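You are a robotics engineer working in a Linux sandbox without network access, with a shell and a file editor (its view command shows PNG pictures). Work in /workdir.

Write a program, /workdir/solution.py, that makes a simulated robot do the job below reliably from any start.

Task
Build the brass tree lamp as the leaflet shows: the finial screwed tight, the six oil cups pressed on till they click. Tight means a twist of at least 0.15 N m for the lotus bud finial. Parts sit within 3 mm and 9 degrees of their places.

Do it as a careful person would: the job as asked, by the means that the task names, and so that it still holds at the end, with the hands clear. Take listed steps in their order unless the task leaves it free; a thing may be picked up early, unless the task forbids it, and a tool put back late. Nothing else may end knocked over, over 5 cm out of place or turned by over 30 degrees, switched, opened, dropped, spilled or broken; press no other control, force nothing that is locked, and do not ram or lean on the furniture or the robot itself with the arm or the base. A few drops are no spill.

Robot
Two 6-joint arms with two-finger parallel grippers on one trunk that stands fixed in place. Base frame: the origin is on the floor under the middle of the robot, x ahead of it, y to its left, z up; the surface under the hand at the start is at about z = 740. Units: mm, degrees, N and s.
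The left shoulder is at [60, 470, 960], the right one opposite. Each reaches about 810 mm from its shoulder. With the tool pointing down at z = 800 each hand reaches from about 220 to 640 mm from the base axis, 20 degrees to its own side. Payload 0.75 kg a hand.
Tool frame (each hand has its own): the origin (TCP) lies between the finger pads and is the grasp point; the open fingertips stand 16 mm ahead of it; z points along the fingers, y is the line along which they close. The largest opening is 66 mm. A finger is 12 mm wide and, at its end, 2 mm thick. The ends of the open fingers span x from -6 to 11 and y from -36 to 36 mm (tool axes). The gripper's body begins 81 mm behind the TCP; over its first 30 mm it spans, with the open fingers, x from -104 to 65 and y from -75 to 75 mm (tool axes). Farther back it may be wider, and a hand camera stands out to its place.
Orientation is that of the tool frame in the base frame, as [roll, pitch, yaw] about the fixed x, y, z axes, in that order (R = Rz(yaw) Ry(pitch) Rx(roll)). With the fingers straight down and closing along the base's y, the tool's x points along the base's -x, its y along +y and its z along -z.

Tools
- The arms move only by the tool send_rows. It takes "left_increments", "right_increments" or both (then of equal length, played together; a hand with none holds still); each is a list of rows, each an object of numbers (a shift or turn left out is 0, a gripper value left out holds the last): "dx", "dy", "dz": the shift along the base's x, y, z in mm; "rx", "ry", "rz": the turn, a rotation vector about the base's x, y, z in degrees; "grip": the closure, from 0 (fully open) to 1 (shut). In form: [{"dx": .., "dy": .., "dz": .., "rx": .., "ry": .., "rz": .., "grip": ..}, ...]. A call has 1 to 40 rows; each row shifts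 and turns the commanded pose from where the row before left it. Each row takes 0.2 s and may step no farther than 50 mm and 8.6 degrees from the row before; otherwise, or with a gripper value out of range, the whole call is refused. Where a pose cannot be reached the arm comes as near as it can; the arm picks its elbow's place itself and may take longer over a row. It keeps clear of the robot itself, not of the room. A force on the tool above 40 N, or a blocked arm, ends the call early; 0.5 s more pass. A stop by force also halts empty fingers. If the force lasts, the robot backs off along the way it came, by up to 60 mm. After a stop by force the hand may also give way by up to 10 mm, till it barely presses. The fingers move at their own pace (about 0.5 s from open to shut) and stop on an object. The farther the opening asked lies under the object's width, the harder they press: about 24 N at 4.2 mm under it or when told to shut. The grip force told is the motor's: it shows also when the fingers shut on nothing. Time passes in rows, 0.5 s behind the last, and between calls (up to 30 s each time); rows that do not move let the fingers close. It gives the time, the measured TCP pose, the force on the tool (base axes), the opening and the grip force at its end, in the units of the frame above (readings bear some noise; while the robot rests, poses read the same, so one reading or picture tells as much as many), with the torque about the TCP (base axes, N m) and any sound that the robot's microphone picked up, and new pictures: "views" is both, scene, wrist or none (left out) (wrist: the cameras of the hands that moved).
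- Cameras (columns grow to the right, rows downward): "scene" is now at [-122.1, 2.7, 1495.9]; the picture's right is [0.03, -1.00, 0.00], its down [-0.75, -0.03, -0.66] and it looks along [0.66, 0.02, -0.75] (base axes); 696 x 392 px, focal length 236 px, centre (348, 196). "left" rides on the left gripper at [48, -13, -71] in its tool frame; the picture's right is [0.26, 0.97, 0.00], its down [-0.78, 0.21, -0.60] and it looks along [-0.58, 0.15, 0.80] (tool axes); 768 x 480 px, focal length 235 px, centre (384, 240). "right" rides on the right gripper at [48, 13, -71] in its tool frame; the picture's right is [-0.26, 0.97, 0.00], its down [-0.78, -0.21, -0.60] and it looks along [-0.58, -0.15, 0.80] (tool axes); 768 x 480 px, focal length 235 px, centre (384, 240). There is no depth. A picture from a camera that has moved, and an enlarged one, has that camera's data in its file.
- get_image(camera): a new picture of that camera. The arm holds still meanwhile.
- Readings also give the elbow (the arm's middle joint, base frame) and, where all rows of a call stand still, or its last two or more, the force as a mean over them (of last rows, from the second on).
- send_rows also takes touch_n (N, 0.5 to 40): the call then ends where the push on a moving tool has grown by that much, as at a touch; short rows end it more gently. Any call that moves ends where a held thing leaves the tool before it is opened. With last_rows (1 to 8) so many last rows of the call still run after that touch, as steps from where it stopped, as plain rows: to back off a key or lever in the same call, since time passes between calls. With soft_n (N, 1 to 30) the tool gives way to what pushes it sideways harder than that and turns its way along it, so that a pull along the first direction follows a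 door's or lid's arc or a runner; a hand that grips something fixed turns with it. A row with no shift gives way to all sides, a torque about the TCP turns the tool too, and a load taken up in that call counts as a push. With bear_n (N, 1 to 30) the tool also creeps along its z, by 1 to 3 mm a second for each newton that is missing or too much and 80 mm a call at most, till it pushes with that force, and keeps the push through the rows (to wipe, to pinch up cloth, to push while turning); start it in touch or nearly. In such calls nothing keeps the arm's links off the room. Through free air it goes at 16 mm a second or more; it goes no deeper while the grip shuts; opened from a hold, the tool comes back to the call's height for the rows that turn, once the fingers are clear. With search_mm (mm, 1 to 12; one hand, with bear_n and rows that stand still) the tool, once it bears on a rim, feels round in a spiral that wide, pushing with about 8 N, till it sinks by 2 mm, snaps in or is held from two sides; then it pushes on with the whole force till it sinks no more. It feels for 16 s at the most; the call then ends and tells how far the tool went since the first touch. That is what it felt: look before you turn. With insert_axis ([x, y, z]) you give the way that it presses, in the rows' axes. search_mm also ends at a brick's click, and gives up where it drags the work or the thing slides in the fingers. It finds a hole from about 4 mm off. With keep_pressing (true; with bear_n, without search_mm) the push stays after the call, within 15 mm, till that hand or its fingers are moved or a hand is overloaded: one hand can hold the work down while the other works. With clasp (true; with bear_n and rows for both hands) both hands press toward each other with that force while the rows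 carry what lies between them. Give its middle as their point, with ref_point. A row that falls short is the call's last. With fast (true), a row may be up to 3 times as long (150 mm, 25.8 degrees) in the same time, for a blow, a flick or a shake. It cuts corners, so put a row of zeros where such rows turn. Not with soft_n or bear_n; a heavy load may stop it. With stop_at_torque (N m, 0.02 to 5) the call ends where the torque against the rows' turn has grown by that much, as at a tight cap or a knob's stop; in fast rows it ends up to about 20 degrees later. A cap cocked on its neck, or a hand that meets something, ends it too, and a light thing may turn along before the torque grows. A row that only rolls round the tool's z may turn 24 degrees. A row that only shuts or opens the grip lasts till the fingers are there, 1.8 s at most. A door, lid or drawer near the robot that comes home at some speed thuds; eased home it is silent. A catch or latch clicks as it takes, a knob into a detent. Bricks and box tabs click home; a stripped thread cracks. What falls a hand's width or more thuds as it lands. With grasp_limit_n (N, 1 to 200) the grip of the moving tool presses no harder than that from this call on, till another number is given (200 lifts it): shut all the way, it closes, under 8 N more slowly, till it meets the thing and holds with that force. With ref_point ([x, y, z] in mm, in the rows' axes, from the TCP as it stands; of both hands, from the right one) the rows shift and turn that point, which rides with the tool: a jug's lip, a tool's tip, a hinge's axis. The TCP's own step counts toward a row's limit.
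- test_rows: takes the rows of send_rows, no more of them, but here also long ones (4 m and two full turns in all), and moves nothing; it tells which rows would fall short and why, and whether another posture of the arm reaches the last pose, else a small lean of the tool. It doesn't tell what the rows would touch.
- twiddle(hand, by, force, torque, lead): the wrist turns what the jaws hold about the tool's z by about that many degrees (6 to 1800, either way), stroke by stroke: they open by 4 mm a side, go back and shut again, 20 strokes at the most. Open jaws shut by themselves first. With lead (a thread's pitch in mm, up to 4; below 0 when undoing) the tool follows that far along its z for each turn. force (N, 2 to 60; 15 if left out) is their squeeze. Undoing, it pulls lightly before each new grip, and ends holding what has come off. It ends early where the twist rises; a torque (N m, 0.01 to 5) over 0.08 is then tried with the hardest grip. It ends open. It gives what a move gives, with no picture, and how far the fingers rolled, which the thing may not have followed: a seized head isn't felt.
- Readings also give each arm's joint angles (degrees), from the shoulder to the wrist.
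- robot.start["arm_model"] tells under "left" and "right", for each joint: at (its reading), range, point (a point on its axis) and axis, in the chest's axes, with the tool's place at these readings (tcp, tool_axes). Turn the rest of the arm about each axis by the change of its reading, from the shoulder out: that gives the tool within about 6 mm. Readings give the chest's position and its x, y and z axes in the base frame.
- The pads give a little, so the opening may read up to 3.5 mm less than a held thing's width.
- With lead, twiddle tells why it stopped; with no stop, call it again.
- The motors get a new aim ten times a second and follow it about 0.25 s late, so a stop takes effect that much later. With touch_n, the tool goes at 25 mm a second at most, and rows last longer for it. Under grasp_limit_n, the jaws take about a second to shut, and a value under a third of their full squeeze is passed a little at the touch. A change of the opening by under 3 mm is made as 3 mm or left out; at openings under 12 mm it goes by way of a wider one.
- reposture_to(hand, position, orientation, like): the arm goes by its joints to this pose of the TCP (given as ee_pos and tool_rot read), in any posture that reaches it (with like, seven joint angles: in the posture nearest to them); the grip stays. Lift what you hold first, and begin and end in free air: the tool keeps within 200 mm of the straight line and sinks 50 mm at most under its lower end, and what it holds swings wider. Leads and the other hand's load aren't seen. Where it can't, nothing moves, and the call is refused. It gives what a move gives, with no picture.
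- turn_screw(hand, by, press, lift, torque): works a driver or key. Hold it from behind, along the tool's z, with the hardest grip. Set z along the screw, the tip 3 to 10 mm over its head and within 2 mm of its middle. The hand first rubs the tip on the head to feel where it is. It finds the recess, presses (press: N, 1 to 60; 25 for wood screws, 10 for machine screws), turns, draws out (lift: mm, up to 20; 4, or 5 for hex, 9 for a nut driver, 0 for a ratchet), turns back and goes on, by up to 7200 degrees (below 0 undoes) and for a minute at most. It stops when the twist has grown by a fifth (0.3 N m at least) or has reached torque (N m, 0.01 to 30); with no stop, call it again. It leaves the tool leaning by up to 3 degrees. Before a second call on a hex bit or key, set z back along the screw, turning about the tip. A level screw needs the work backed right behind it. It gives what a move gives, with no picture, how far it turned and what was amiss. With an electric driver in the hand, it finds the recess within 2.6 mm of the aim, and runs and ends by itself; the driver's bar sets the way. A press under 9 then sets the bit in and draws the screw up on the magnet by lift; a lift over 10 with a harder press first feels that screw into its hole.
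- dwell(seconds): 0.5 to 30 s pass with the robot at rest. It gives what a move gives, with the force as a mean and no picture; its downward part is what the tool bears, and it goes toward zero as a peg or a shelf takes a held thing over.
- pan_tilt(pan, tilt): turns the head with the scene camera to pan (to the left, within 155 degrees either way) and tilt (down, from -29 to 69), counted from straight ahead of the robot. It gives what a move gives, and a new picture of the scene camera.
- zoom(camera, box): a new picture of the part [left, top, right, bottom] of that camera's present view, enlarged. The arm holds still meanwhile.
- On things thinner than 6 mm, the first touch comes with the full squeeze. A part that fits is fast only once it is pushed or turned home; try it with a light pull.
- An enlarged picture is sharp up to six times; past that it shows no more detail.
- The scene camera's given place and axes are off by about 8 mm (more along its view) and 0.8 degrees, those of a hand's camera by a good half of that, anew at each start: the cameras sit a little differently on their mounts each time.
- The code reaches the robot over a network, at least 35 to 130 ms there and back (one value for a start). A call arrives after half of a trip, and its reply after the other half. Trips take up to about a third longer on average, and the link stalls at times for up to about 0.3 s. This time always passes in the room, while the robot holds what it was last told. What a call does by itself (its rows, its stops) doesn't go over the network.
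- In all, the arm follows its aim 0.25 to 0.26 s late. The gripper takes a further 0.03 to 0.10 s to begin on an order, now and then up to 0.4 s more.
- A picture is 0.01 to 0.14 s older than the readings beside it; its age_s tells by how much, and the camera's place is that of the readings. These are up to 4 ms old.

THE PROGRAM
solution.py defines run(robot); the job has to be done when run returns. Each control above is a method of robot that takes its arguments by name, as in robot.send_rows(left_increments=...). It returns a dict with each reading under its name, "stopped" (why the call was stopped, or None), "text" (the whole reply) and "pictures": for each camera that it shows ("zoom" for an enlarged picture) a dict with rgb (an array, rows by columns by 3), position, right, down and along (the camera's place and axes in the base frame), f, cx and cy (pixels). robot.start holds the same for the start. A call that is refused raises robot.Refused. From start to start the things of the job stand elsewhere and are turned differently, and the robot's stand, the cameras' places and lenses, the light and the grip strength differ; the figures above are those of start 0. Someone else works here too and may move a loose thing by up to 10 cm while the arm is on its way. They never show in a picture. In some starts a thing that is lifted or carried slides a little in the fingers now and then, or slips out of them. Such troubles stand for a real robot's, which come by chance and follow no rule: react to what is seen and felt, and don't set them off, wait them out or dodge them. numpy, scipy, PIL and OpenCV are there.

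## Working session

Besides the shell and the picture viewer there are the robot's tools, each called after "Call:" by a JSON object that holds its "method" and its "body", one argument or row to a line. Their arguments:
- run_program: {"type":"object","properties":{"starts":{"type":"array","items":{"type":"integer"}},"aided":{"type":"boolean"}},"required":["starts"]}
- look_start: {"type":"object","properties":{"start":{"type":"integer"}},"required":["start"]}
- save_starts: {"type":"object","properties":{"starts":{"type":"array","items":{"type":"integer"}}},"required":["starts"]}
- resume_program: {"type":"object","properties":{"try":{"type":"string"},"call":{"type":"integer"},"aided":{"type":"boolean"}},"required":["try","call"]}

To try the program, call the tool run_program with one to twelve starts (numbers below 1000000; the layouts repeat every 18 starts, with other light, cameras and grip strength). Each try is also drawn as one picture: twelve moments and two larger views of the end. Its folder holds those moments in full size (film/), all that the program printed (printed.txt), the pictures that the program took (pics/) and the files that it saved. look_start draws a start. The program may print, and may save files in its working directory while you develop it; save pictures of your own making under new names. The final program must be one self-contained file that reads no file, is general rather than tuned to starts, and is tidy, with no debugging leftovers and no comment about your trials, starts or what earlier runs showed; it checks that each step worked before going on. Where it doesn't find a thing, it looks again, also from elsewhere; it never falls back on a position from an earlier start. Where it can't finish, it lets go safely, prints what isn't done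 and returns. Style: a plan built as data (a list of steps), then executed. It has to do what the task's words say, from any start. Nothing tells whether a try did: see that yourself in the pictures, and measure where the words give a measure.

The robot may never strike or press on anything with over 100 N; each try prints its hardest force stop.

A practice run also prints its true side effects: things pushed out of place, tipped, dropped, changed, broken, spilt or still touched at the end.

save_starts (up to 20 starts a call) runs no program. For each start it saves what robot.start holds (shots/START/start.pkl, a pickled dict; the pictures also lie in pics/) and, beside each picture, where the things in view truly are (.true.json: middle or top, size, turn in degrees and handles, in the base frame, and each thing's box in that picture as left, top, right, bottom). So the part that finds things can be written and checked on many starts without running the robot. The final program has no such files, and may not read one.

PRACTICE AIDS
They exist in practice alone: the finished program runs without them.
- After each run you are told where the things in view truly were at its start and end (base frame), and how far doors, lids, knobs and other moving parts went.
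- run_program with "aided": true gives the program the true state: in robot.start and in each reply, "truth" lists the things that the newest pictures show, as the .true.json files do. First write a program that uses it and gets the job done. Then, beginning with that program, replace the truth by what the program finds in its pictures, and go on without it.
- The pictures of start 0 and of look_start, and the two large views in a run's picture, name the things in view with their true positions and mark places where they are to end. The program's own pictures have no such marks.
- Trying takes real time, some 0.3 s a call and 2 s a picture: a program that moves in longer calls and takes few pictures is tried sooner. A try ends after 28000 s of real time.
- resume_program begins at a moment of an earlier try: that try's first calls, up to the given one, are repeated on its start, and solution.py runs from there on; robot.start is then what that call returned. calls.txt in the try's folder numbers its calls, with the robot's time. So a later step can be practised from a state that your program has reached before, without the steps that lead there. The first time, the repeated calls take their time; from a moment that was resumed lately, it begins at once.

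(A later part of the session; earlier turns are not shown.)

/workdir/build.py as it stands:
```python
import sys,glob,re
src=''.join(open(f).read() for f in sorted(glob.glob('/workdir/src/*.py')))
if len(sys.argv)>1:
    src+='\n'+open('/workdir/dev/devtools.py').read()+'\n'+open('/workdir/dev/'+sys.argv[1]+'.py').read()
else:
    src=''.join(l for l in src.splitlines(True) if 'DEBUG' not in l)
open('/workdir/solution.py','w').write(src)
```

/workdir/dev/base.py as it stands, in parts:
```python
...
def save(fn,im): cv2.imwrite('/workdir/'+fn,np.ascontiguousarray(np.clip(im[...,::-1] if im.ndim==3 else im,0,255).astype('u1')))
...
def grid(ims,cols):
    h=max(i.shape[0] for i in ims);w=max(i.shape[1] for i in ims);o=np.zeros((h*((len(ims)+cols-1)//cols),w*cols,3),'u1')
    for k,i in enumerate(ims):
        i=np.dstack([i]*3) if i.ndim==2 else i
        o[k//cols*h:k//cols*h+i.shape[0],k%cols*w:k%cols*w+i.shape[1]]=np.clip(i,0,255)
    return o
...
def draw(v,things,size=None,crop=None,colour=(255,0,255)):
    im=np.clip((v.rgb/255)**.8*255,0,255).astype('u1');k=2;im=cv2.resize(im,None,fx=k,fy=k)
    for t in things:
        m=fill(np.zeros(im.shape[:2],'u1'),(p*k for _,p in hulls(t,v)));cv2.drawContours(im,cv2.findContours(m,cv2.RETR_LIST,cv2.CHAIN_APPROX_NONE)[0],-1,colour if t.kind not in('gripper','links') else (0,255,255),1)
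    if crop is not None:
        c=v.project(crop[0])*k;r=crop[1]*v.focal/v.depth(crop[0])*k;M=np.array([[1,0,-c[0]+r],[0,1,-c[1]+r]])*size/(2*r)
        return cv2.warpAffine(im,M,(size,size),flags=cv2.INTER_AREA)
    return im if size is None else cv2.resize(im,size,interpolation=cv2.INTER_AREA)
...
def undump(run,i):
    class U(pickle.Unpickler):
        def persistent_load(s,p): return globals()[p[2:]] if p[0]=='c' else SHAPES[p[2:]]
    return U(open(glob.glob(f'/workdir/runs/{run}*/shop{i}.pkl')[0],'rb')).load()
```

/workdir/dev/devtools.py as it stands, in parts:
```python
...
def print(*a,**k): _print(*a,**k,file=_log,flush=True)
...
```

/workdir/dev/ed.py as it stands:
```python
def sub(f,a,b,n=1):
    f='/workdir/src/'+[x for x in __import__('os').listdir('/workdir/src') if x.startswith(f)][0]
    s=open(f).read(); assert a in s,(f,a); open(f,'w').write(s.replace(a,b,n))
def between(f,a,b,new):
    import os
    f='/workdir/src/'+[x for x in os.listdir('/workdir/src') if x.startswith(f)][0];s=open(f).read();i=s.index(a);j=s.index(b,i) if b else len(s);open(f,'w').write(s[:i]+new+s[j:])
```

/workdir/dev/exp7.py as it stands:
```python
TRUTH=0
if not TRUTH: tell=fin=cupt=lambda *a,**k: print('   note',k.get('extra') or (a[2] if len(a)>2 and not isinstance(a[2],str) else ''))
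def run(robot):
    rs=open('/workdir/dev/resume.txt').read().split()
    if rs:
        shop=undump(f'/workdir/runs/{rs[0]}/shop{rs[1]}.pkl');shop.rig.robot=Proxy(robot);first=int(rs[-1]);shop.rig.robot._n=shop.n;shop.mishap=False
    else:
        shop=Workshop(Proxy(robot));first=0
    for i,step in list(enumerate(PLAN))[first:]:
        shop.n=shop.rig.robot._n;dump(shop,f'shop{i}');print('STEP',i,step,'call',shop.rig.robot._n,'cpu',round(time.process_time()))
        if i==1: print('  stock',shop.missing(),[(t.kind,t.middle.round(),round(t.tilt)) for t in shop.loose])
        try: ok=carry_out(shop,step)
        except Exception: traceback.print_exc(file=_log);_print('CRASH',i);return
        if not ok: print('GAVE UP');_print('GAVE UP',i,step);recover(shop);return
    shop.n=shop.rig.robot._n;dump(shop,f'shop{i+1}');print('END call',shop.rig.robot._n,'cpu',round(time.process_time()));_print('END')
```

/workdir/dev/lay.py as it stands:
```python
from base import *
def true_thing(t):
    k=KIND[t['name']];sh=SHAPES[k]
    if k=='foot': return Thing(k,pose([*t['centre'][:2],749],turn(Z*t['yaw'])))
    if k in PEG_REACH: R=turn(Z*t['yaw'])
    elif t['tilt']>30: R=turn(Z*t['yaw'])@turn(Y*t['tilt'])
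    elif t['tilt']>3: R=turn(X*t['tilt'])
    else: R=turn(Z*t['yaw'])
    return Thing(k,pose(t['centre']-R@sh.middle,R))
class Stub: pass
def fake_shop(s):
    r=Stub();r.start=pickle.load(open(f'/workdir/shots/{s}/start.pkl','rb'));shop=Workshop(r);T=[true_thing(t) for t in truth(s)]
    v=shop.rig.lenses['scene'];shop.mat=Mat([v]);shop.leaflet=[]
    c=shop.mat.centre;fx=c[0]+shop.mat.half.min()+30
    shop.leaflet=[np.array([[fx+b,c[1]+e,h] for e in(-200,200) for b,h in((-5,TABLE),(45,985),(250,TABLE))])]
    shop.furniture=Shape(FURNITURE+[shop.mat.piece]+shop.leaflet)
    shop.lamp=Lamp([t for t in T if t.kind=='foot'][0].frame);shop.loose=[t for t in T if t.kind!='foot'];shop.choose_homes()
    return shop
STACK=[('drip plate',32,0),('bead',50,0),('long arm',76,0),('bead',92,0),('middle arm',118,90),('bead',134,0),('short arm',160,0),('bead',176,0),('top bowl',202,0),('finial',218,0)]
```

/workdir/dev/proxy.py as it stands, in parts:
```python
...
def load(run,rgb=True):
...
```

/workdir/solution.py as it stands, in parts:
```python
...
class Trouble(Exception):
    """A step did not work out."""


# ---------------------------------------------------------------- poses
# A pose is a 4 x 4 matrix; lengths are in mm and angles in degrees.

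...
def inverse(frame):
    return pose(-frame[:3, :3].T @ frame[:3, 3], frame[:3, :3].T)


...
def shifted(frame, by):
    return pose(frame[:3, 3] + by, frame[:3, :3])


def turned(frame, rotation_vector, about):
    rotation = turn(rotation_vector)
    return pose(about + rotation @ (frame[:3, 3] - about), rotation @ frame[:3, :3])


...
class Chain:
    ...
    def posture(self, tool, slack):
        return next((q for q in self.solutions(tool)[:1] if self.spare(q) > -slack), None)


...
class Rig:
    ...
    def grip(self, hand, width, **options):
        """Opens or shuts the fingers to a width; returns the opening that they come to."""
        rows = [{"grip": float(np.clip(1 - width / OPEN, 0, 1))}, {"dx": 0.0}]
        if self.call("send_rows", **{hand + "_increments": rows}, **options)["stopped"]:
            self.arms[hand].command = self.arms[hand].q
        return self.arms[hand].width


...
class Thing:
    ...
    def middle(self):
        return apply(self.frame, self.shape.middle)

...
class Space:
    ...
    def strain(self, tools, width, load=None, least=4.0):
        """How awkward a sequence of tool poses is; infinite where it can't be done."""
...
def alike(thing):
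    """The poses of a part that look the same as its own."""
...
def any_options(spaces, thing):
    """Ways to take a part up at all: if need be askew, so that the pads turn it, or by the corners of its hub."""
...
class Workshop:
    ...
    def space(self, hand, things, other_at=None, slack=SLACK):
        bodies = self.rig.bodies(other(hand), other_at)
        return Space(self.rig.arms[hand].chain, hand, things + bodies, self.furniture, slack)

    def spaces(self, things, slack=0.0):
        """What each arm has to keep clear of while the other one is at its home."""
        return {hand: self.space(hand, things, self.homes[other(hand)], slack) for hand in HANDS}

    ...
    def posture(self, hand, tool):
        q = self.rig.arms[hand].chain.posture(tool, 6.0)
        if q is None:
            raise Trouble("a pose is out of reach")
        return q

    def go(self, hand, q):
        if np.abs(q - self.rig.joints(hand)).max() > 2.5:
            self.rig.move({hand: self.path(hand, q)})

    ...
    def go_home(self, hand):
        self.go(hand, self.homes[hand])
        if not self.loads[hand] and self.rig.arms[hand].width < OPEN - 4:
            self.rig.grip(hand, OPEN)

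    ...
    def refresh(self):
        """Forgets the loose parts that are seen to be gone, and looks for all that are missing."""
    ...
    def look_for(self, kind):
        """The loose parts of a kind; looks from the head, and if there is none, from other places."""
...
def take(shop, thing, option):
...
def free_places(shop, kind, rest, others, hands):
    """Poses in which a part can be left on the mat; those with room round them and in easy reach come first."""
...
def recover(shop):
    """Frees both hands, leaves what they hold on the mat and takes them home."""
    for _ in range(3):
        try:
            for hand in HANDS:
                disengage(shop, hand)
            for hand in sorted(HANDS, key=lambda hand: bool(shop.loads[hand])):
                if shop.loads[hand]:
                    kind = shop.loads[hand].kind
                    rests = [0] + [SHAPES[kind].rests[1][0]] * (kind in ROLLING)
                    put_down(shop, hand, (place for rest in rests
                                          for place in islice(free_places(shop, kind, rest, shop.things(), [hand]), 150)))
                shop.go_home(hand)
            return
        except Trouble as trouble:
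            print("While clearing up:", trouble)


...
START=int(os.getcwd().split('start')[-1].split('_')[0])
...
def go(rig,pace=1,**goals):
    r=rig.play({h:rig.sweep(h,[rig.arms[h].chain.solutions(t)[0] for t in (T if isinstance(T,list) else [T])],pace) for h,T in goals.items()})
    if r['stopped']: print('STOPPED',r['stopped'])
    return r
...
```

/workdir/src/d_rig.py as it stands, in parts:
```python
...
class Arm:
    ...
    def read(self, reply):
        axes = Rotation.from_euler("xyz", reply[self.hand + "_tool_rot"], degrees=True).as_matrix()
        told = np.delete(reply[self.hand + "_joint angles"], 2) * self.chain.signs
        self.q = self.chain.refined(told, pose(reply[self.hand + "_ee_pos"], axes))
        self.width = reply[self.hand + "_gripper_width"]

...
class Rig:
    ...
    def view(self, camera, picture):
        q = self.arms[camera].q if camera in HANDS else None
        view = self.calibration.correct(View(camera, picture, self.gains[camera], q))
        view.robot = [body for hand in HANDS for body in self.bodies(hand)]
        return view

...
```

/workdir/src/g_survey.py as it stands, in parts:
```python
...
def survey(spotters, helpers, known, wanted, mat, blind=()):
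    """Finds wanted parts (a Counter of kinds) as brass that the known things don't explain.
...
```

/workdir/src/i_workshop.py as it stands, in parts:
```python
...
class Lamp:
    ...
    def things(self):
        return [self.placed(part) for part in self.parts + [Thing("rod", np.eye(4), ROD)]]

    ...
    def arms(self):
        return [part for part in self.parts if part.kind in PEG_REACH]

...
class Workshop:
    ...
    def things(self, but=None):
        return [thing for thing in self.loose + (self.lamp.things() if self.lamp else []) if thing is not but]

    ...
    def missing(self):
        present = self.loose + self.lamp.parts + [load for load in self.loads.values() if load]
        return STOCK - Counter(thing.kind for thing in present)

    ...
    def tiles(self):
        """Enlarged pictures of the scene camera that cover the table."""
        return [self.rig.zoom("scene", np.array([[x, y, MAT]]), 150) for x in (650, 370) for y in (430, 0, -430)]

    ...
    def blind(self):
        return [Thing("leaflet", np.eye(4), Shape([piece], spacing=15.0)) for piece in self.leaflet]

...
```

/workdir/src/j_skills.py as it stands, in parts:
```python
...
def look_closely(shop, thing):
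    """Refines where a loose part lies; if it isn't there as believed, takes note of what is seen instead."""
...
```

```bash
cd /workdir/dev; export OMP_NUM_THREADS=1; cat > t65.py <<'E'
from lay import *
import base
run='037_start46';shop=undump(run,9);rig=shop.rig
L=[e for e in load(run,rgb=False) if 'r' in e];tiles=[];close=[]
for e in L[1:]:
    if 'left_ee_pos' in e['r']: [a.read(e['r']) for a in rig.arms.values()]
    if e['n']>419: break
    for c,p in e['r']['pictures'].items():
        if e['n']>400:
            p['rgb']=cv2.imread(p['file'])[...,::-1].copy();v=rig.view(e['kw']['camera'],p);print(e['n'],e['kw']['camera'])
            (tiles if e['n']<411 else close).append(v)
shop.loose=[t for t in shop.loose if t.kind!='short arm']
DEBUG=2
found=survey(tiles[-6:],[],shop.things(),shop.missing(),shop.mat,shop.blind())
t=found[0];print(t.frame.round(2))
shop.loose+=found;shop.close_ups=lambda *a,**k:close;snap=lambda *a,**k:None;rig.robot=Stub();rig.robot._n=0
for i in range(3):
    try: look_closely(shop,[t for t in shop.loose if t.kind=='short arm'][0])
    except Trouble as e: print(e)
    t=[t for t in shop.loose if t.kind=='short arm']
    if not t: break
    print(t[0].frame.round(2))
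save('m.png',grid([draw(v,t,size=400,crop=(t[0].middle,80)) for v in close],3))
E
python3 t65.py
```

```text
402 left
403 right
404 scene
405 scene
406 scene
407 scene
408 scene
409 scene
410 scene
417 left
418 right
419 scene
[[  0.7    0.55  -0.45 329.56]
 [  0.7   -0.44   0.56 155.01]
 [  0.11  -0.71  -0.69 760.74]
 [  0.     0.     0.     1.  ]]
[[  0.72   0.49  -0.49 328.87]
 [  0.69  -0.42   0.59 154.47]
 [  0.09  -0.76  -0.64 762.69]
 [  0.     0.     0.     1.  ]]
[[  0.72   0.49  -0.49 328.86]
 [  0.69  -0.42   0.59 154.47]
 [  0.09  -0.77  -0.64 762.72]
 [  0.     0.     0.     1.  ]]
[[  0.72   0.49  -0.49 328.86]
 [  0.69  -0.42   0.59 154.47]
 [  0.09  -0.77  -0.64 762.73]
 [  0.     0.     0.     1.  ]]
```

View /workdir/m.png

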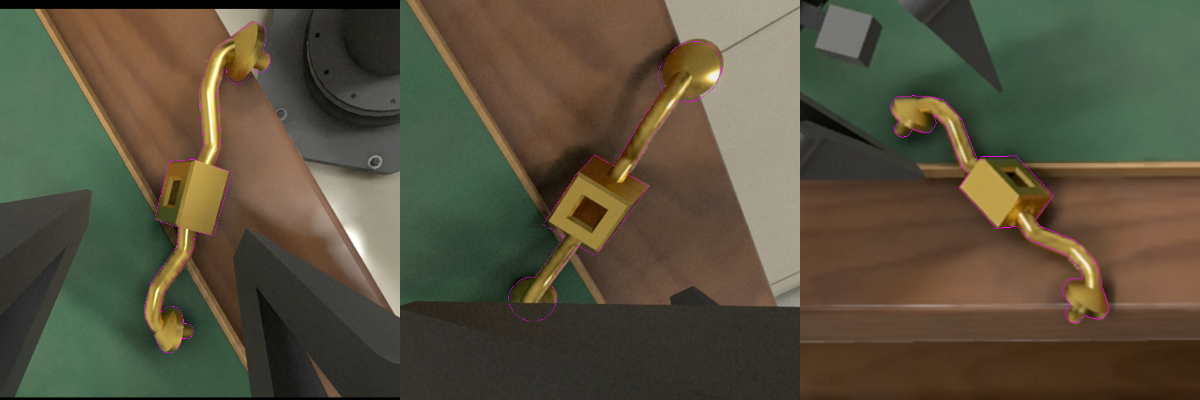

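```bash
tail -1 /tmp/s2.txt; cat /workdir/src/f_fitting.py | head -150
```

```text
17 73s turn-22 ROOM[short arm,None] dr:r60 DRAG ROOM[short arm,7.7] be:l60 lo:l0(9)>r45 be:l60 mi:l50 be:l60 sh:r30 be:l60 to:r35 fi:r80 T:r14(2,4,z849,l50) cu:r60 cu:l60 cu:r20 cu:r40 cu:r40>l40


# ---------------------------------------------------------------- fitting shapes to pictures

def brassiness(rgb):
    """From 0 for felt, wood and grey to 1 for brass."""
    red, green, blue = np.moveaxis(rgb, -1, 0)
    yellow = (0.74 * green - 0.076 * red - blue) / (0.16 * green + 5)
    glint = np.minimum((green - 185) / 25, (np.minimum(red, green) - blue - 22) / 15)
    glare = (green - 222) / 14
    return np.clip(np.maximum.reduce([yellow, glint, glare]), 0, 1).astype(np.float32)


def hulls(thing, view, nearer_than=np.inf, higher_than=0):
    """The outline of each piece in a view, as points in space and as pixels."""
    corners = thing.corners()
    pixels, depths, first = view.project(corners), view.depth(corners), 0
    for piece in thing.shape.pieces:
        span = np.s_[first:first + len(piece)]
        first += len(piece)
        if 3 < depths[span].min() < nearer_than and corners[span, 2].max() > higher_than:
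            order = cv2.convexHull(pixels[span].astype(np.float32), returnPoints=False)[:, 0]
            yield corners[span][order], pixels[span][order]


def fill(mask, polygons):
    for polygon in polygons:
        cv2.fillConvexPoly(mask, np.clip((polygon - 0.5) * 8, -1e6, 1e6).round().astype(np.int32), 1, shift=3)
    return mask


def cover(view, things, *limits):
    mask = np.zeros(view.rgb.shape[:2], np.uint8)
    return fill(mask, (pixels for thing in things for _, pixels in hulls(thing, view, *limits)))


HIDDEN, BACKED, CLEAR = range(3)


def sight(view, thing, others):
    """For each pixel, whether a thing would be hidden there, backed by other brass, or in the clear."""
    depth, underside = view.depth(thing.middle), min(thing.corners()[:, 2].min() + 3, view.eye[2])
    before = cover(view, others, depth + 0.4 * thing.shape.radius, underside) | cover(view, view.robot, depth + 5)
    return cv2.erode(np.where(before, np.uint8(HIDDEN), CLEAR - cover(view, others)),
                     np.ones((2 * int(1.5 * view.focal / depth) + 3,) * 2, np.uint8))


def outline(thing, view, sights, least):
    """Points along the visible silhouette, their outward directions in the picture, and how they are seen."""
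    scale = view.focal / view.depth(thing.middle)
    spacing = max(2.0, scale * (0.7 + thing.shape.radius / 50))
    pieces, points, normals = list(hulls(thing, view)), [np.zeros((0, 3))], [np.zeros((0, 2))]
    for corners, pixels in pieces:
        sides = np.roll(pixels, -1, axis=0) - pixels
        marks = np.concatenate([[0], np.cumsum(np.linalg.norm(sides, axis=1))])
        places = np.interp(np.arange(spacing / 2, marks[-1], spacing), marks, np.arange(len(marks)))
        side, share = places.astype(int), places[:, None] % 1
        points.append(corners[side] * (1 - share) + np.roll(corners, -1, axis=0)[side] * share)
        normals.append(unit(sides[side, ::-1] * [1, -1]))
    points, normals = np.concatenate(points), np.concatenate(normals)
    outside = view.project(points) + normals * max(1.5, 0.6 * scale)
    columns, rows = np.clip(outside, 0, view.size - 1).astype(int).T
    body = fill(np.zeros_like(sights), (pixels for _, pixels in pieces))
    keep = view.inside(outside, 3 * scale + 1) & (body[rows, columns] == 0) & (sights[rows, columns] >= least)
    return points[keep], normals[keep], sights[rows, columns][keep]


def edge_offsets(view, points, normals, backed, reach):
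    """How far outward (mm) the edge lies at each point of an outline, and whether there is one at all.

    The edge is where the brass ends, or before other brass where the shade changes."""
    scale = view.focal / view.depth(points)[:, None]
    step = max(0.7 / scale.mean(), reach / 12)
    offsets = np.arange(-int(reach / step) - 4, int(reach / step) + 5) * step
    pixels = view.project(points)[:, None] + normals[:, None] * (offsets * scale)[..., None]
    level = np.where(backed[:, None], view.sample(view.shade, pixels) / 25, view.sample(view.brass, pixels) / 255)
    drop = (level[:, :-4] + level[:, 1:-3] - level[:, 3:-1] - level[:, 4:]) / 2
    drop[backed] = np.sqrt(0.3 * np.abs(drop[backed]))
    best = 1 + (drop * np.exp(-0.5 * (offsets[2:-2] / reach) ** 2))[:, 1:-1].argmax(axis=1)
    before, at, after = (drop[np.arange(len(best)), best + shift] for shift in (-1, 0, 1))
    between_samples = np.clip((after - before) / np.maximum(2 * (2 * at - before - after), 1e-3), -0.5, 0.5)
    return offsets[2:-2][best] + between_samples * step, at > 0.3


def edge_slopes(view, points, normals, middle):
    """How each outline point moves outward with a shift (mm) or a turn (degrees) about the middle."""
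    flat = (view.project(points) - view.centre) / view.focal
    outward = np.column_stack([normals, -(flat * normals).sum(axis=1)]) @ view.frame[:3, :3].T
    return np.column_stack([outward, np.radians(np.cross(points - middle, outward))])


def doubt(shifts, turns, axes=np.eye(3)):
    """The covariance of a pose that may be off by so much along and about three axes."""
    return block_diag(*[axes @ np.diag(np.square(three, dtype=float)) @ axes.T for three in (shifts, turns)])


def view_doubt(view, point):
    """How far (mm) a calibrated view may show a point off its place."""
    return 0.2 + 0.002 * length(point - view.eye)


class Fit:
    """The poses of things, refined together on the edges of their silhouettes in several views.

    Each view may shift as a whole, so how the things stand to each other comes out best."""

    def __init__(self, guesses, views, others, reaches=(5, 3, 2, 1.2), marks=None, least=CLEAR):
        """guesses: (thing, how far its pose may be off, see doubt); least: how well an edge has to be seen;
        marks: for some views, a point on the first thing's axis and where it is seen."""
        starts, self.views, self.least = [thing for thing, _ in guesses], views, least
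        self.things = [Thing(thing.kind, thing.frame, thing.shape) for thing in starts]
        self.sights = {(part, index): sight(view, thing, others + starts[:part] + starts[part + 1:])
                       for part, thing in enumerate(starts) for index, view in enumerate(views)
                       if view.shows(thing.middle, thing.shape.radius)}
        self.posed = 6 * len(starts)
        self.covariance = block_diag(*[spread for _, spread in guesses],
                                     *[view_doubt(view, starts[-1].middle) ** 2 * np.eye(2) for view in views])
        prior, self.values = np.linalg.inv(self.covariance), np.zeros(len(self.covariance))
        self.found, self.sought = np.zeros((2, len(starts)))
        marked = [self.marked(index, *marks[view]) for index, view in enumerate(views) if view in (marks or {})]
        for reach in reaches:
            self.sought[:] = 0
            blocks = marked + [block for key in self.sights for block in self.edges(*key, reach)]
            if not blocks:
                return
            slope, offset, grain, owner = map(np.concatenate, zip(*blocks))
            for tolerance in (reach, reach / 2, reach / 3, reach / 3):
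                miss = (offset - slope @ self.values) / np.maximum(tolerance, grain)
                trust = 0.3 / grain ** 2 / (1 + miss ** 2 * (owner >= 0)) ** 2
                self.covariance = np.linalg.inv((slope.T * trust) @ slope + prior)
                self.values = self.covariance @ (slope.T * trust) @ offset
            for thing, start, six in zip(self.things, starts, self.values[:self.posed].reshape(-1, 6)):
                thing.frame = shifted(turned(start.frame, six[3:], start.middle), six[:3])
            agreement = np.exp(-0.5 * ((offset - slope @ self.values) / (1.3 * grain)) ** 2)
            self.found = np.array([agreement[owner == part].sum() for part in range(len(starts))])

    def slopes(self, part, index, points, normals):
        slope = np.zeros((len(points), len(self.values)))
        slope[:, 6 * part:6 * part + 6] = edge_slopes(self.views[index], points, normals, self.things[part].middle)
        slope[:, self.posed + 2 * index:self.posed + 2 * index + 2] = normals
        return slope

    def marked(self, index, point, seen):
        view = self.views[index]
        along = unit(view.project(point + Z) - view.project(point))
        normal = np.array([along[1], -along[0]])
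        offset = (view.project(seen) - view.project(point)) @ normal * view.depth(point) / view.focal
        return self.slopes(0, index, point[None], normal[None]), [offset], [0.06], [-1]

    def edges(self, part, index, reach):
```

```bash
cd /workdir/dev; export OMP_NUM_THREADS=1; python3 - <<'E'
from ed import *
sub('a','''    """A step did not work out."""
''','''    """A step did not work out."""


SETBACKS = (Trouble, ValueError, LookupError, cv2.error)  # the others come where nothing is left to fit or choose
''')
sub('l','''        except Trouble as trouble:
            print("While clearing up:", trouble)''','''        except SETBACKS as trouble:
            if DEBUG: traceback.print_exc(limit=-3,file=_log)
            print("While clearing up:", trouble)''')
sub('l','''            except Trouble as trouble:
                print(f"Trouble ({step}): {trouble}")''','''            except SETBACKS as trouble:
                print(f"Trouble ({step}): {trouble}")''')
s=open('exp7.py').read()
s=s.replace("def run(robot):",'''def roll_arms(shop):
    for kind,roll in (('short arm',137),('middle arm',-90),('long arm',-137)):
        try:
            t=shop.look_for(kind)[0];o=min(any_options(shop.spaces(shop.things(but=t)),t).values());h=o.hand;take(shop,t,o);load=shop.loads[h]
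            for place in islice(free_places(shop,kind,0,shop.things(),[h]),200):
                best=None
                for fr in alike(place):
                  for r in (75,-75):
                    T=shifted(turned(fr,fr[:3,0]*r,place.middle),Z*75)@inverse(load.frame)
                    if shop.space(h,shop.things()).strain([T],42,load,least=8)<9: best=T
                if best is not None: break
            shop.go(h,shop.posture(h,best));shop.rig.grip(h,66);shop.loads[h]=None;shop.go_home(h);shop.refresh()
            print('  rolled',[(t.kind,t.middle.round(),round(t.tilt)) for t in shop.loose if t.kind==kind])
        except Exception: traceback.print_exc(file=_log);recover(shop)
def run(robot):''').replace("        try: ok=carry_out","        if i==1 and 900<=START<1000: roll_arms(shop)\n        try: ok=carry_out")
open('exp7.py','w').write(s)
E
cd ..; : > dev/resume.txt; python3 build.py exp7; python3 -c "import ast;ast.parse(open('solution.py').read())"; cp -r src /tmp/src038
```

```text
(no output)
```

Call:
{"method": "run_program", "body": {
  "starts": [54,55,49,71,64,38,39,40,44,906]
}}

```text
start 54: the program ran to its end; ended at 1710 s after 1135 calls; force stops 0; side effects: none; picture: runs/038_start54/film.png
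truly, at the start (base frame, mm): tree lamp foot middle [464.0, 141.0, 864.0], turned -93.0 degrees; brass drip plate middle [521.0, -56.0, 758.0], turned 78.0 degrees; brass spacer bead middle [475.0, 387.0, 762.0], turned -157.0 degrees; long cross arm middle [449.0, 272.0, 761.0], turned -3.0 degrees; brass spacer bead middle [463.0, 483.0, 762.0], turned -156.0 degrees; middle cross arm middle [338.0, 516.0, 761.0], turned -97.0 degrees; brass spacer bead middle [313.0, 326.0, 762.0], turned 22.0 degrees; short cross arm middle [558.0, 111.0, 761.0], turned 91.0 degrees; brass spacer bead middle [410.0, 472.0, 762.0], turned 175.0 degrees; brass top bowl middle [570.0, -226.0, 757.0], turned 15.0 degrees; lotus bud finial middle [401.0, -8.0, 762.0], turned 142.0 degrees; brass oil cup middle [375.0, -297.0, 754.0], turned 161.0 degrees; brass oil cup middle [334.0, 122.0, 762.0], turned 103.0 degrees; brass oil cup middle [289.0, -144.0, 762.0], turned 63.0 degrees; brass oil cup middle [288.0, -14.0, 762.0], turned -164.0 degrees; brass oil cup middle [562.0, -302.0, 754.0], turned -87.0 degrees
truly, at the end (base frame, mm): tree lamp foot middle [457.0, 139.0, 864.0], turned 178.0 degrees; brass drip plate middle [457.0, 139.0, 790.0], turned -40.0 degrees; brass spacer bead middle [457.0, 139.0, 854.0], turned 124.0 degrees; long cross arm middle [457.0, 139.0, 837.0], turned 177.0 degrees; brass spacer bead middle [457.0, 139.0, 938.0], turned 19.0 degrees; middle cross arm middle [457.0, 139.0, 879.0], turned -92.0 degrees; brass spacer bead middle [456.0, 139.0, 812.0], turned 100.0 degrees; short cross arm middle [457.0, 139.0, 921.0], turned 177.0 degrees; brass spacer bead middle [457.0, 138.0, 896.0], turned -135.0 degrees; brass top bowl middle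 [457.0, 138.0, 959.0], turned -29.0 degrees; lotus bud finial middle [457.0, 139.0, 989.0], turned 37.0 degrees; brass oil cup middle [353.0, 144.0, 854.0], turned -89.0 degrees; brass oil cup middle [401.0, 142.0, 938.0], turned 42.0 degrees; brass oil cup middle [454.0, 59.0, 896.0], turned -7.0 degrees; brass oil cup middle [513.0, 136.0, 938.0], turned -37.0 degrees; brass oil cup middle [561.0, 134.0, 854.0], turned 117.0 degrees
END

start 55: the program ran to its end; ended at 1792 s after 1228 calls; force stops 0; side effects: none; picture: runs/038_start55/film.png
truly, at the start (base frame, mm): tree lamp foot middle [518.0, 42.0, 864.0], turned -91.0 degrees; brass drip plate middle [574.0, -129.0, 758.0], turned -91.0 degrees; brass spacer bead middle [622.0, 380.0, 762.0], turned 164.0 degrees; long cross arm middle [500.0, 173.0, 761.0], turned -1.0 degrees; brass spacer bead middle [345.0, 118.0, 762.0], turned -172.0 degrees; middle cross arm middle [517.0, 242.0, 761.0], turned -1.0 degrees; brass spacer bead middle [470.0, 424.0, 762.0], turned -157.0 degrees; short cross arm middle [553.0, 311.0, 761.0], turned -1.0 degrees; brass spacer bead middle [377.0, 479.0, 753.0], turned 72.0 degrees; brass top bowl middle [393.0, -331.0, 757.0], turned -101.0 degrees; lotus bud finial middle [328.0, -134.0, 762.0], turned 69.0 degrees; brass oil cup middle [592.0, -338.0, 762.0], turned -172.0 degrees; brass oil cup middle [383.0, 19.0, 762.0], turned 147.0 degrees; brass oil cup middle [533.0, -263.0, 762.0], turned 156.0 degrees; brass oil cup middle [456.0, -232.0, 762.0], turned 151.0 degrees; brass oil cup middle [448.0, -88.0, 762.0], turned 73.0 degrees
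truly, at the end (base frame, mm): tree lamp foot middle [520.0, 42.0, 864.0], turned -70.0 degrees; brass drip plate middle [520.0, 42.0, 790.0], turned -132.0 degrees; brass spacer bead middle [520.0, 42.0, 854.0], turned 108.0 degrees; long cross arm middle [520.0, 42.0, 837.0], turned -70.0 degrees; brass spacer bead middle [520.0, 42.0, 812.0], turned -45.0 degrees; middle cross arm middle [520.0, 42.0, 879.0], turned 19.0 degrees; brass spacer bead middle [519.0, 41.0, 896.0], turned -160.0 degrees; short cross arm middle [520.0, 42.0, 921.0], turned -71.0 degrees; brass spacer bead middle [520.0, 42.0, 937.0], turned 173.0 degrees; brass top bowl middle [519.0, 43.0, 958.0], turned -22.0 degrees; lotus bud finial middle [520.0, 42.0, 989.0], turned 59.0 degrees; brass oil cup middle [484.0, 140.0, 854.0], turned -75.0 degrees; brass oil cup middle [502.0, 95.0, 938.0], turned 126.0 degrees; brass oil cup middle [591.0, -249.0, 762.0], turned 157.0 degrees; brass oil cup middle [538.0, -11.0, 938.0], turned 167.0 degrees; brass oil cup middle [595.0, 69.0, 896.0], turned 18.0 degrees
GAVE UP 25 set a cup on its peg at (-103.5, 0, 92)

start 49: the program ran to its end; ended at 1793 s after 1210 calls; force stops 0; side effects: none; picture: runs/038_start49/film.png
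truly, at the start (base frame, mm): tree lamp foot middle [462.0, 89.0, 864.0], turned -90.0 degrees; brass drip plate middle [523.0, -81.0, 758.0], turned -90.0 degrees; brass spacer bead middle [361.0, 202.0, 762.0], turned 76.0 degrees; long cross arm middle [408.0, 467.0, 761.0], turned 155.0 degrees; brass spacer bead middle [308.0, 303.0, 762.0], turned 69.0 degrees; middle cross arm middle [456.0, 289.0, 761.0], turned 0.0 degrees; brass spacer bead middle [420.0, 226.0, 762.0], turned -31.0 degrees; short cross arm middle [529.0, 348.0, 761.0], turned 16.0 degrees; brass spacer bead middle [300.0, 229.0, 762.0], turned 83.0 degrees; brass top bowl middle [557.0, -295.0, 757.0], turned 175.0 degrees; lotus bud finial middle [386.0, -27.0, 762.0], turned -41.0 degrees; brass oil cup middle [356.0, -258.0, 762.0], turned -128.0 degrees; brass oil cup middle [295.0, 49.0, 762.0], turned -65.0 degrees; brass oil cup middle [452.0, -336.0, 754.0], turned -110.0 degrees; brass oil cup middle [349.0, 148.0, 762.0], turned -10.0 degrees; brass oil cup middle [329.0, -162.0, 762.0], turned -179.0 degrees
truly, at the end (base frame, mm): tree lamp foot middle [460.0, 90.0, 864.0], turned -93.0 degrees; brass drip plate middle [459.0, 89.0, 790.0], turned -167.0 degrees; brass spacer bead middle [460.0, 89.0, 812.0], turned -9.0 degrees; long cross arm middle [459.0, 90.0, 837.0], turned -92.0 degrees; brass spacer bead middle [459.0, 90.0, 938.0], turned -154.0 degrees; middle cross arm middle [460.0, 90.0, 879.0], turned -4.0 degrees; brass spacer bead middle [460.0, 89.0, 854.0], turned -63.0 degrees; short cross arm middle [460.0, 90.0, 921.0], turned -93.0 degrees; brass spacer bead middle [460.0, 90.0, 896.0], turned 139.0 degrees; brass top bowl middle [459.0, 90.0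, 959.0], turned -116.0 degrees; lotus bud finial middle [460.0, 90.0, 990.0], turned 83.0 degrees; brass oil cup middle [464.0, 194.0, 854.0], turned -69.0 degrees; brass oil cup middle [457.0, 34.0, 938.0], turned -84.0 degrees; brass oil cup middle [455.0, -14.0, 854.0], turned 121.0 degrees; brass oil cup middle [540.0, 85.0, 896.0], turned -14.0 degrees; brass oil cup middle [380.0, 95.0, 896.0], turned -125.0 degrees
END

start 71: the program ran to its end; ended at 1722 s after 1192 calls; force stops 0; side effects: none; picture: runs/038_start71/film.png
truly, at the start (base frame, mm): tree lamp foot middle [530.0, -35.0, 864.0], turned -90.0 degrees; brass drip plate middle [589.0, -230.0, 758.0], turned 174.0 degrees; brass spacer bead middle [574.0, 292.0, 762.0], turned -87.0 degrees; long cross arm middle [453.0, 90.0, 761.0], turned 167.0 degrees; brass spacer bead middle [463.0, 221.0, 762.0], turned -34.0 degrees; middle cross arm middle [525.0, 165.0, 761.0], turned 0.0 degrees; brass spacer bead middle [343.0, 380.0, 753.0], turned 113.0 degrees; short cross arm middle [644.0, -44.0, 761.0], turned -92.0 degrees; brass spacer bead middle [397.0, 348.0, 762.0], turned 9.0 degrees; brass top bowl middle [589.0, -396.0, 757.0], turned 180.0 degrees; lotus bud finial middle [423.0, -305.0, 762.0], turned 42.0 degrees; brass oil cup middle [421.0, -1.0, 762.0], turned -140.0 degrees; brass oil cup middle [368.0, -239.0, 762.0], turned 37.0 degrees; brass oil cup middle [377.0, -108.0, 762.0], turned 4.0 degrees; brass oil cup middle [436.0, -144.0, 762.0], turned -156.0 degrees; brass oil cup middle [463.0, -383.0, 762.0], turned -14.0 degrees
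truly, at the end (base frame, mm): tree lamp foot middle [532.0, -33.0, 864.0], turned -116.0 degrees; brass drip plate middle [532.0, -34.0, 790.0], turned -174.0 degrees; brass spacer bead middle [532.0, -34.0, 854.0], turned 146.0 degrees; long cross arm middle [532.0, -34.0, 837.0], turned -117.0 degrees; brass spacer bead middle [532.0, -34.0, 812.0], turned 67.0 degrees; middle cross arm middle [532.0, -34.0, 879.0], turned -27.0 degrees; brass spacer bead middle [533.0, -34.0, 938.0], turned -148.0 degrees; short cross arm middle [532.0, -33.0, 921.0], turned -116.0 degrees; brass spacer bead middle [532.0, -33.0, 896.0], turned 44.0 degrees; brass top bowl middle [532.0, -34.0, 958.0], turned 155.0 degrees; lotus bud finial middle [532.0, -33.0, 989.0], turned 148.0 degrees; brass oil cup middle [557.0, 17.0, 938.0], turned -128.0 degrees; brass oil cup middle [461.0, 3.0, 896.0], turned -163.0 degrees; brass oil cup middle [508.0, -84.0, 938.0], turned 47.0 degrees; brass oil cup middle [604.0, -70.0, 896.0], turned -178.0 degrees; brass oil cup middle [579.0, 59.0, 854.0], turned -5.0 degrees
END

start 64: the program ran to its end; ended at 1686 s after 1185 calls; force stops 0; side effects: none; picture: runs/038_start64/film.png
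truly, at the start (base frame, mm): tree lamp foot middle [473.0, -44.0, 864.0], turned 149.0 degrees; brass drip plate middle [590.0, -205.0, 758.0], turned -90.0 degrees; brass spacer bead middle [369.0, 83.0, 762.0], turned 2.0 degrees; long cross arm middle [363.0, 378.0, 756.0], turned 77.0 degrees; brass spacer bead middle [512.0, 352.0, 762.0], turned 92.0 degrees; middle cross arm middle [525.0, 165.0, 761.0], turned 0.0 degrees; brass spacer bead middle [634.0, 280.0, 762.0], turned 127.0 degrees; short cross arm middle [560.0, 235.0, 761.0], turned 0.0 degrees; brass spacer bead middle [563.0, 287.0, 762.0], turned 51.0 degrees; brass top bowl middle [636.0, -408.0, 757.0], turned 119.0 degrees; lotus bud finial middle [471.0, -449.0, 753.0], turned 81.0 degrees; brass oil cup middle [470.0, -165.0, 762.0], turned -90.0 degrees; brass oil cup middle [404.0, -397.0, 762.0], turned 142.0 degrees; brass oil cup middle [480.0, -400.0, 762.0], turned -179.0 degrees; brass oil cup middle [365.0, -310.0, 762.0], turned -13.0 degrees; brass oil cup middle [434.0, -232.0, 762.0], turned -18.0 degrees
truly, at the end (base frame, mm): tree lamp foot middle [476.0, -42.0, 864.0], turned 150.0 degrees; brass drip plate middle [475.0, -42.0, 790.0], turned -57.0 degrees; brass spacer bead middle [475.0, -41.0, 812.0], turned 27.0 degrees; long cross arm middle [475.0, -42.0, 837.0], turned 63.0 degrees; brass spacer bead middle [476.0, -42.0, 938.0], turned 170.0 degrees; middle cross arm middle [476.0, -42.0, 879.0], turned -28.0 degrees; brass spacer bead middle [476.0, -42.0, 896.0], turned 143.0 degrees; short cross arm middle [475.0, -42.0, 921.0], turned 63.0 degrees; brass spacer bead middle [476.0, -42.0, 854.0], turned 61.0 degrees; brass top bowl middle [476.0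, -42.0, 959.0], turned 163.0 degrees; lotus bud finial middle [476.0, -42.0, 990.0], turned -114.0 degrees; brass oil cup middle [546.0, -80.0, 896.0], turned -82.0 degrees; brass oil cup middle [429.0, -135.0, 854.0], turned 74.0 degrees; brass oil cup middle [522.0, 51.0, 854.0], turned 5.0 degrees; brass oil cup middle [450.0, -92.0, 938.0], turned -2.0 degrees; brass oil cup middle [501.0, 8.0, 938.0], turned -52.0 degrees
END

start 38: the program ran to its end; ended at 1546 s after 1089 calls; force stops 0; side effects: none; picture: runs/038_start38/film.png
truly, at the start (base frame, mm): tree lamp foot middle [480.0, 15.0, 864.0], turned -90.0 degrees; brass drip plate middle [540.0, -155.0, 758.0], turned -90.0 degrees; brass spacer bead middle [355.0, 333.0, 762.0], turned -169.0 degrees; long cross arm middle [460.0, 145.0, 761.0], turned 0.0 degrees; brass spacer bead middle [406.0, 372.0, 762.0], turned 40.0 degrees; middle cross arm middle [305.0, 185.0, 761.0], turned -87.0 degrees; brass spacer bead middle [337.0, 432.0, 753.0], turned 10.0 degrees; short cross arm middle [497.0, 235.0, 761.0], turned 175.0 degrees; brass spacer bead middle [510.0, 351.0, 762.0], turned 141.0 degrees; brass top bowl middle [417.0, -390.0, 754.0], turned -8.0 degrees; lotus bud finial middle [411.0, -116.0, 762.0], turned 167.0 degrees; brass oil cup middle [315.0, -352.0, 762.0], turned 2.0 degrees; brass oil cup middle [466.0, -300.0, 762.0], turned -80.0 degrees; brass oil cup middle [635.0, -368.0, 755.0], turned -76.0 degrees; brass oil cup middle [399.0, -265.0, 762.0], turned -93.0 degrees; brass oil cup middle [302.0, -100.0, 762.0], turned -4.0 degrees
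truly, at the end (base frame, mm): tree lamp foot middle [479.0, 13.0, 864.0], turned -104.0 degrees; brass drip plate middle [479.0, 13.0, 790.0], turned -84.0 degrees; brass spacer bead middle [480.0, 13.0, 854.0], turned -93.0 degrees; long cross arm middle [479.0, 13.0, 837.0], turned -103.0 degrees; brass spacer bead middle [479.0, 13.0, 896.0], turned -129.0 degrees; middle cross arm middle [479.0, 13.0, 879.0], turned 165.0 degrees; brass spacer bead middle [480.0, 13.0, 938.0], turned 114.0 degrees; short cross arm middle [480.0, 13.0, 921.0], turned 74.0 degrees; brass spacer bead middle [479.0, 13.0, 812.0], turned -105.0 degrees; brass top bowl middle [479.0, 13.0, 958.0], turned 113.0 degrees; lotus bud finial middle [479.0, 13.0, 989.0], turned 83.0 degrees; brass oil cup middle [455.0, -88.0, 854.0], turned -40.0 degrees; brass oil cup middle [402.0, 34.0, 896.0], turned -119.0 degrees; brass oil cup middle [503.0, 114.0, 854.0], turned -166.0 degrees; brass oil cup middle [464.0, -41.0, 938.0], turned 7.0 degrees; brass oil cup middle [495.0, 67.0, 938.0], turned -10.0 degrees
END

start 39: the program ran to its end; ended at 935 s after 873 calls; force stops 0; side effects: lamp bead on the floor; picture: runs/038_start39/film.png
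truly, at the start (base frame, mm): tree lamp foot middle [460.0, 28.0, 864.0], turned -91.0 degrees; brass drip plate middle [516.0, -144.0, 758.0], turned -91.0 degrees; brass spacer bead middle [349.0, 454.0, 752.0], turned -5.0 degrees; long cross arm middle [442.0, 158.0, 761.0], turned -1.0 degrees; brass spacer bead middle [423.0, 388.0, 762.0], turned 170.0 degrees; middle cross arm middle [459.0, 228.0, 761.0], turned -1.0 degrees; brass spacer bead middle [579.0, 345.0, 762.0], turned -32.0 degrees; short cross arm middle [495.0, 297.0, 761.0], turned -1.0 degrees; brass spacer bead middle [277.0, 310.0, 762.0], turned -83.0 degrees; brass top bowl middle [530.0, -305.0, 757.0], turned 99.0 degrees; lotus bud finial middle [311.0, -316.0, 762.0], turned 174.0 degrees; brass oil cup middle [342.0, 92.0, 762.0], turned -18.0 degrees; brass oil cup middle [368.0, -253.0, 762.0], turned -13.0 degrees; brass oil cup middle [320.0, -46.0, 762.0], turned 123.0 degrees; brass oil cup middle [316.0, 211.0, 762.0], turned 150.0 degrees; brass oil cup middle [418.0, -100.0, 762.0], turned 102.0 degrees
truly, at the end (base frame, mm): tree lamp foot middle [458.0, 24.0, 864.0], turned -106.0 degrees; brass drip plate middle [459.0, 24.0, 790.0], turned -84.0 degrees; brass spacer bead middle [459.0, 24.0, 896.0], turned -128.0 degrees; long cross arm middle [459.0, 24.0, 837.0], turned -105.0 degrees; brass spacer bead middle [459.0, 24.0, 854.0], turned 92.0 degrees; middle cross arm middle [459.0, 25.0, 879.0], turned -16.0 degrees; brass spacer bead middle [459.0, 24.0, 812.0], turned -59.0 degrees; short cross arm middle [458.0, 24.0, 921.0], turned 75.0 degrees; brass top bowl middle [530.0, -305.0, 757.0], turned 99.0 degrees; lotus bud finial middle [311.0, -319.0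, 762.0], turned -96.0 degrees; brass oil cup middle [342.0, 92.0, 762.0], turned -18.0 degrees; brass oil cup middle [368.0, -253.0, 762.0], turned -13.0 degrees; brass oil cup middle [320.0, -47.0, 762.0], turned 123.0 degrees; brass oil cup middle [316.0, 211.0, 762.0], turned 150.0 degrees; brass oil cup middle [418.0, -100.0, 762.0], turned 102.0 degrees; brass oil cup middle [447.0, -333.0, 762.0], turned 80.0 degrees
GAVE UP 11 put the bead on the rod at (0, 0, 176)

start 40: the program ran to its end; ended at 1678 s after 1121 calls; force stops 0; side effects: none; picture: runs/038_start40/film.png
truly, at the start (base frame, mm): tree lamp foot middle [478.0, 24.0, 864.0], turned -90.0 degrees; brass drip plate middle [537.0, -147.0, 758.0], turned -90.0 degrees; brass spacer bead middle [296.0, 193.0, 762.0], turned 26.0 degrees; long cross arm middle [459.0, 154.0, 761.0], turned 0.0 degrees; brass spacer bead middle [346.0, 232.0, 762.0], turned -58.0 degrees; middle cross arm middle [450.0, 402.0, 761.0], turned 82.0 degrees; brass spacer bead middle [277.0, 406.0, 753.0], turned -51.0 degrees; short cross arm middle [556.0, 298.0, 761.0], turned 175.0 degrees; brass spacer bead middle [394.0, 413.0, 762.0], turned 59.0 degrees; brass top bowl middle [488.0, -383.0, 753.0], turned 15.0 degrees; lotus bud finial middle [326.0, -210.0, 762.0], turned 136.0 degrees; brass oil cup middle [377.0, 59.0, 762.0], turned 90.0 degrees; brass oil cup middle [631.0, -313.0, 755.0], turned 84.0 degrees; brass oil cup middle [331.0, -354.0, 762.0], turned -150.0 degrees; brass oil cup middle [300.0, 41.0, 762.0], turned -67.0 degrees; brass oil cup middle [360.0, -28.0, 762.0], turned 176.0 degrees
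truly, at the end (base frame, mm): tree lamp foot middle [478.0, 21.0, 864.0], turned -106.0 degrees; brass drip plate middle [478.0, 21.0, 790.0], turned 175.0 degrees; brass spacer bead middle [478.0, 21.0, 854.0], turned 151.0 degrees; long cross arm middle [478.0, 21.0, 837.0], turned -106.0 degrees; brass spacer bead middle [478.0, 20.0, 812.0], turned -36.0 degrees; middle cross arm middle [478.0, 21.0, 879.0], turned 164.0 degrees; brass spacer bead middle [478.0, 21.0, 938.0], turned 25.0 degrees; short cross arm middle [478.0, 21.0, 921.0], turned 74.0 degrees; brass spacer bead middle [478.0, 20.0, 896.0], turned -62.0 degrees; brass top bowl middle [478.0, 20.0, 959.0], turned 160.0 degrees; lotus bud finial middle [478.0, 21.0, 990.0], turned -141.0 degrees; brass oil cup middle [555.0, -2.0, 896.0], turned -177.0 degrees; brass oil cup middle [506.0, 121.0, 854.0], turned -17.0 degrees; brass oil cup middle [450.0, -79.0, 854.0], turned 87.0 degrees; brass oil cup middle [401.0, 43.0, 896.0], turned -128.0 degrees; brass oil cup middle [494.0, 74.0, 938.0], turned 99.0 degrees
END

start 44: the program ran to its end; ended at 1571 s after 1105 calls; force stops 0; side effects: none; picture: runs/038_start44/film.png
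truly, at the start (base frame, mm): tree lamp foot middle [473.0, 13.0, 864.0], turned -90.0 degrees; brass drip plate middle [549.0, -177.0, 758.0], turned -176.0 degrees; brass spacer bead middle [361.0, 434.0, 753.0], turned 23.0 degrees; long cross arm middle [332.0, 39.0, 761.0], turned -114.0 degrees; brass spacer bead middle [335.0, 244.0, 762.0], turned -172.0 degrees; middle cross arm middle [467.0, 213.0, 761.0], turned 0.0 degrees; brass spacer bead middle [457.0, 369.0, 762.0], turned 61.0 degrees; short cross arm middle [502.0, 283.0, 761.0], turned 0.0 degrees; brass spacer bead middle [301.0, 376.0, 762.0], turned 146.0 degrees; brass top bowl middle [465.0, -386.0, 755.0], turned -179.0 degrees; lotus bud finial middle [291.0, -188.0, 762.0], turned -90.0 degrees; brass oil cup middle [487.0, -312.0, 762.0], turned 166.0 degrees; brass oil cup middle [417.0, -205.0, 762.0], turned 11.0 degrees; brass oil cup middle [358.0, -174.0, 762.0], turned -179.0 degrees; brass oil cup middle [341.0, -118.0, 762.0], turned -90.0 degrees; brass oil cup middle [358.0, -393.0, 755.0], turned 169.0 degrees
truly, at the end (base frame, mm): tree lamp foot middle [471.0, 9.0, 864.0], turned -106.0 degrees; brass drip plate middle [471.0, 9.0, 790.0], turned -159.0 degrees; brass spacer bead middle [471.0, 9.0, 938.0], turned 96.0 degrees; long cross arm middle [471.0, 9.0, 837.0], turned -106.0 degrees; brass spacer bead middle [471.0, 9.0, 812.0], turned -133.0 degrees; middle cross arm middle [471.0, 9.0, 879.0], turned -17.0 degrees; brass spacer bead middle [471.0, 9.0, 854.0], turned 65.0 degrees; short cross arm middle [471.0, 9.0, 921.0], turned -106.0 degrees; brass spacer bead middle [471.0, 8.0, 896.0], turned -23.0 degrees; brass top bowl middle [470.0, 9.0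, 959.0], turned 131.0 degrees; lotus bud finial middle [471.0, 9.0, 990.0], turned 81.0 degrees; brass oil cup middle [500.0, 109.0, 854.0], turned -99.0 degrees; brass oil cup middle [394.0, 32.0, 896.0], turned -47.0 degrees; brass oil cup middle [455.0, -45.0, 938.0], turned -108.0 degrees; brass oil cup middle [487.0, 63.0, 938.0], turned -119.0 degrees; brass oil cup middle [441.0, -90.0, 854.0], turned -66.0 degrees
END

start 906: the program ran to its end; ended at 1836 s after 1311 calls; force stops 0; side effects: none; picture: runs/038_start906/film.png
truly, at the start (base frame, mm): tree lamp foot middle [478.0, -70.0, 864.0], turned -90.0 degrees; brass drip plate middle [542.0, -215.0, 758.0], turned -10.0 degrees; brass spacer bead middle [549.0, 292.0, 762.0], turned 92.0 degrees; long cross arm middle [457.0, 60.0, 761.0], turned 0.0 degrees; brass spacer bead middle [487.0, 246.0, 762.0], turned -109.0 degrees; middle cross arm middle [471.0, 130.0, 761.0], turned 0.0 degrees; brass spacer bead middle [362.0, 216.0, 762.0], turned -73.0 degrees; short cross arm middle [506.0, 200.0, 761.0], turned 0.0 degrees; brass spacer bead middle [318.0, 20.0, 762.0], turned -1.0 degrees; brass top bowl middle [473.0, -476.0, 753.0], turned -3.0 degrees; lotus bud finial middle [344.0, -339.0, 762.0], turned 4.0 degrees; brass oil cup middle [304.0, 92.0, 762.0], turned -17.0 degrees; brass oil cup middle [397.0, -242.0, 762.0], turned 141.0 degrees; brass oil cup middle [409.0, -370.0, 762.0], turned 29.0 degrees; brass oil cup middle [323.0, -276.0, 762.0], turned -3.0 degrees; brass oil cup middle [325.0, -92.0, 762.0], turned 135.0 degrees
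truly, at the end (base frame, mm): tree lamp foot middle [478.0, -71.0, 864.0], turned -92.0 degrees; brass drip plate middle [478.0, -71.0, 790.0], turned -123.0 degrees; brass spacer bead middle [478.0, -71.0, 938.0], turned 96.0 degrees; long cross arm middle [478.0, -70.0, 837.0], turned -93.0 degrees; brass spacer bead middle [477.0, -71.0, 896.0], turned -132.0 degrees; middle cross arm middle [478.0, -71.0, 879.0], turned -2.0 degrees; brass spacer bead middle [478.0, -71.0, 854.0], turned -4.0 degrees; short cross arm middle [478.0, -70.0, 921.0], turned -92.0 degrees; brass spacer bead middle [478.0, -70.0, 812.0], turned 39.0 degrees; brass top bowl middle [478.0, -70.0, 959.0], turned 138.0 degrees; lotus bud finial middle [478.0, -71.0, 990.0], turned -168.0 degrees; brass oil cup middle [480.0, -14.0, 938.0], turned 27.0 degrees; brass oil cup middle [475.0, -126.0, 938.0], turned -165.0 degrees; brass oil cup middle [482.0, 33.0, 854.0], turned 108.0 degrees; brass oil cup middle [398.0, -68.0, 896.0], turned -43.0 degrees; brass oil cup middle [558.0, -73.0, 896.0], turned 134.0 degrees
END
```

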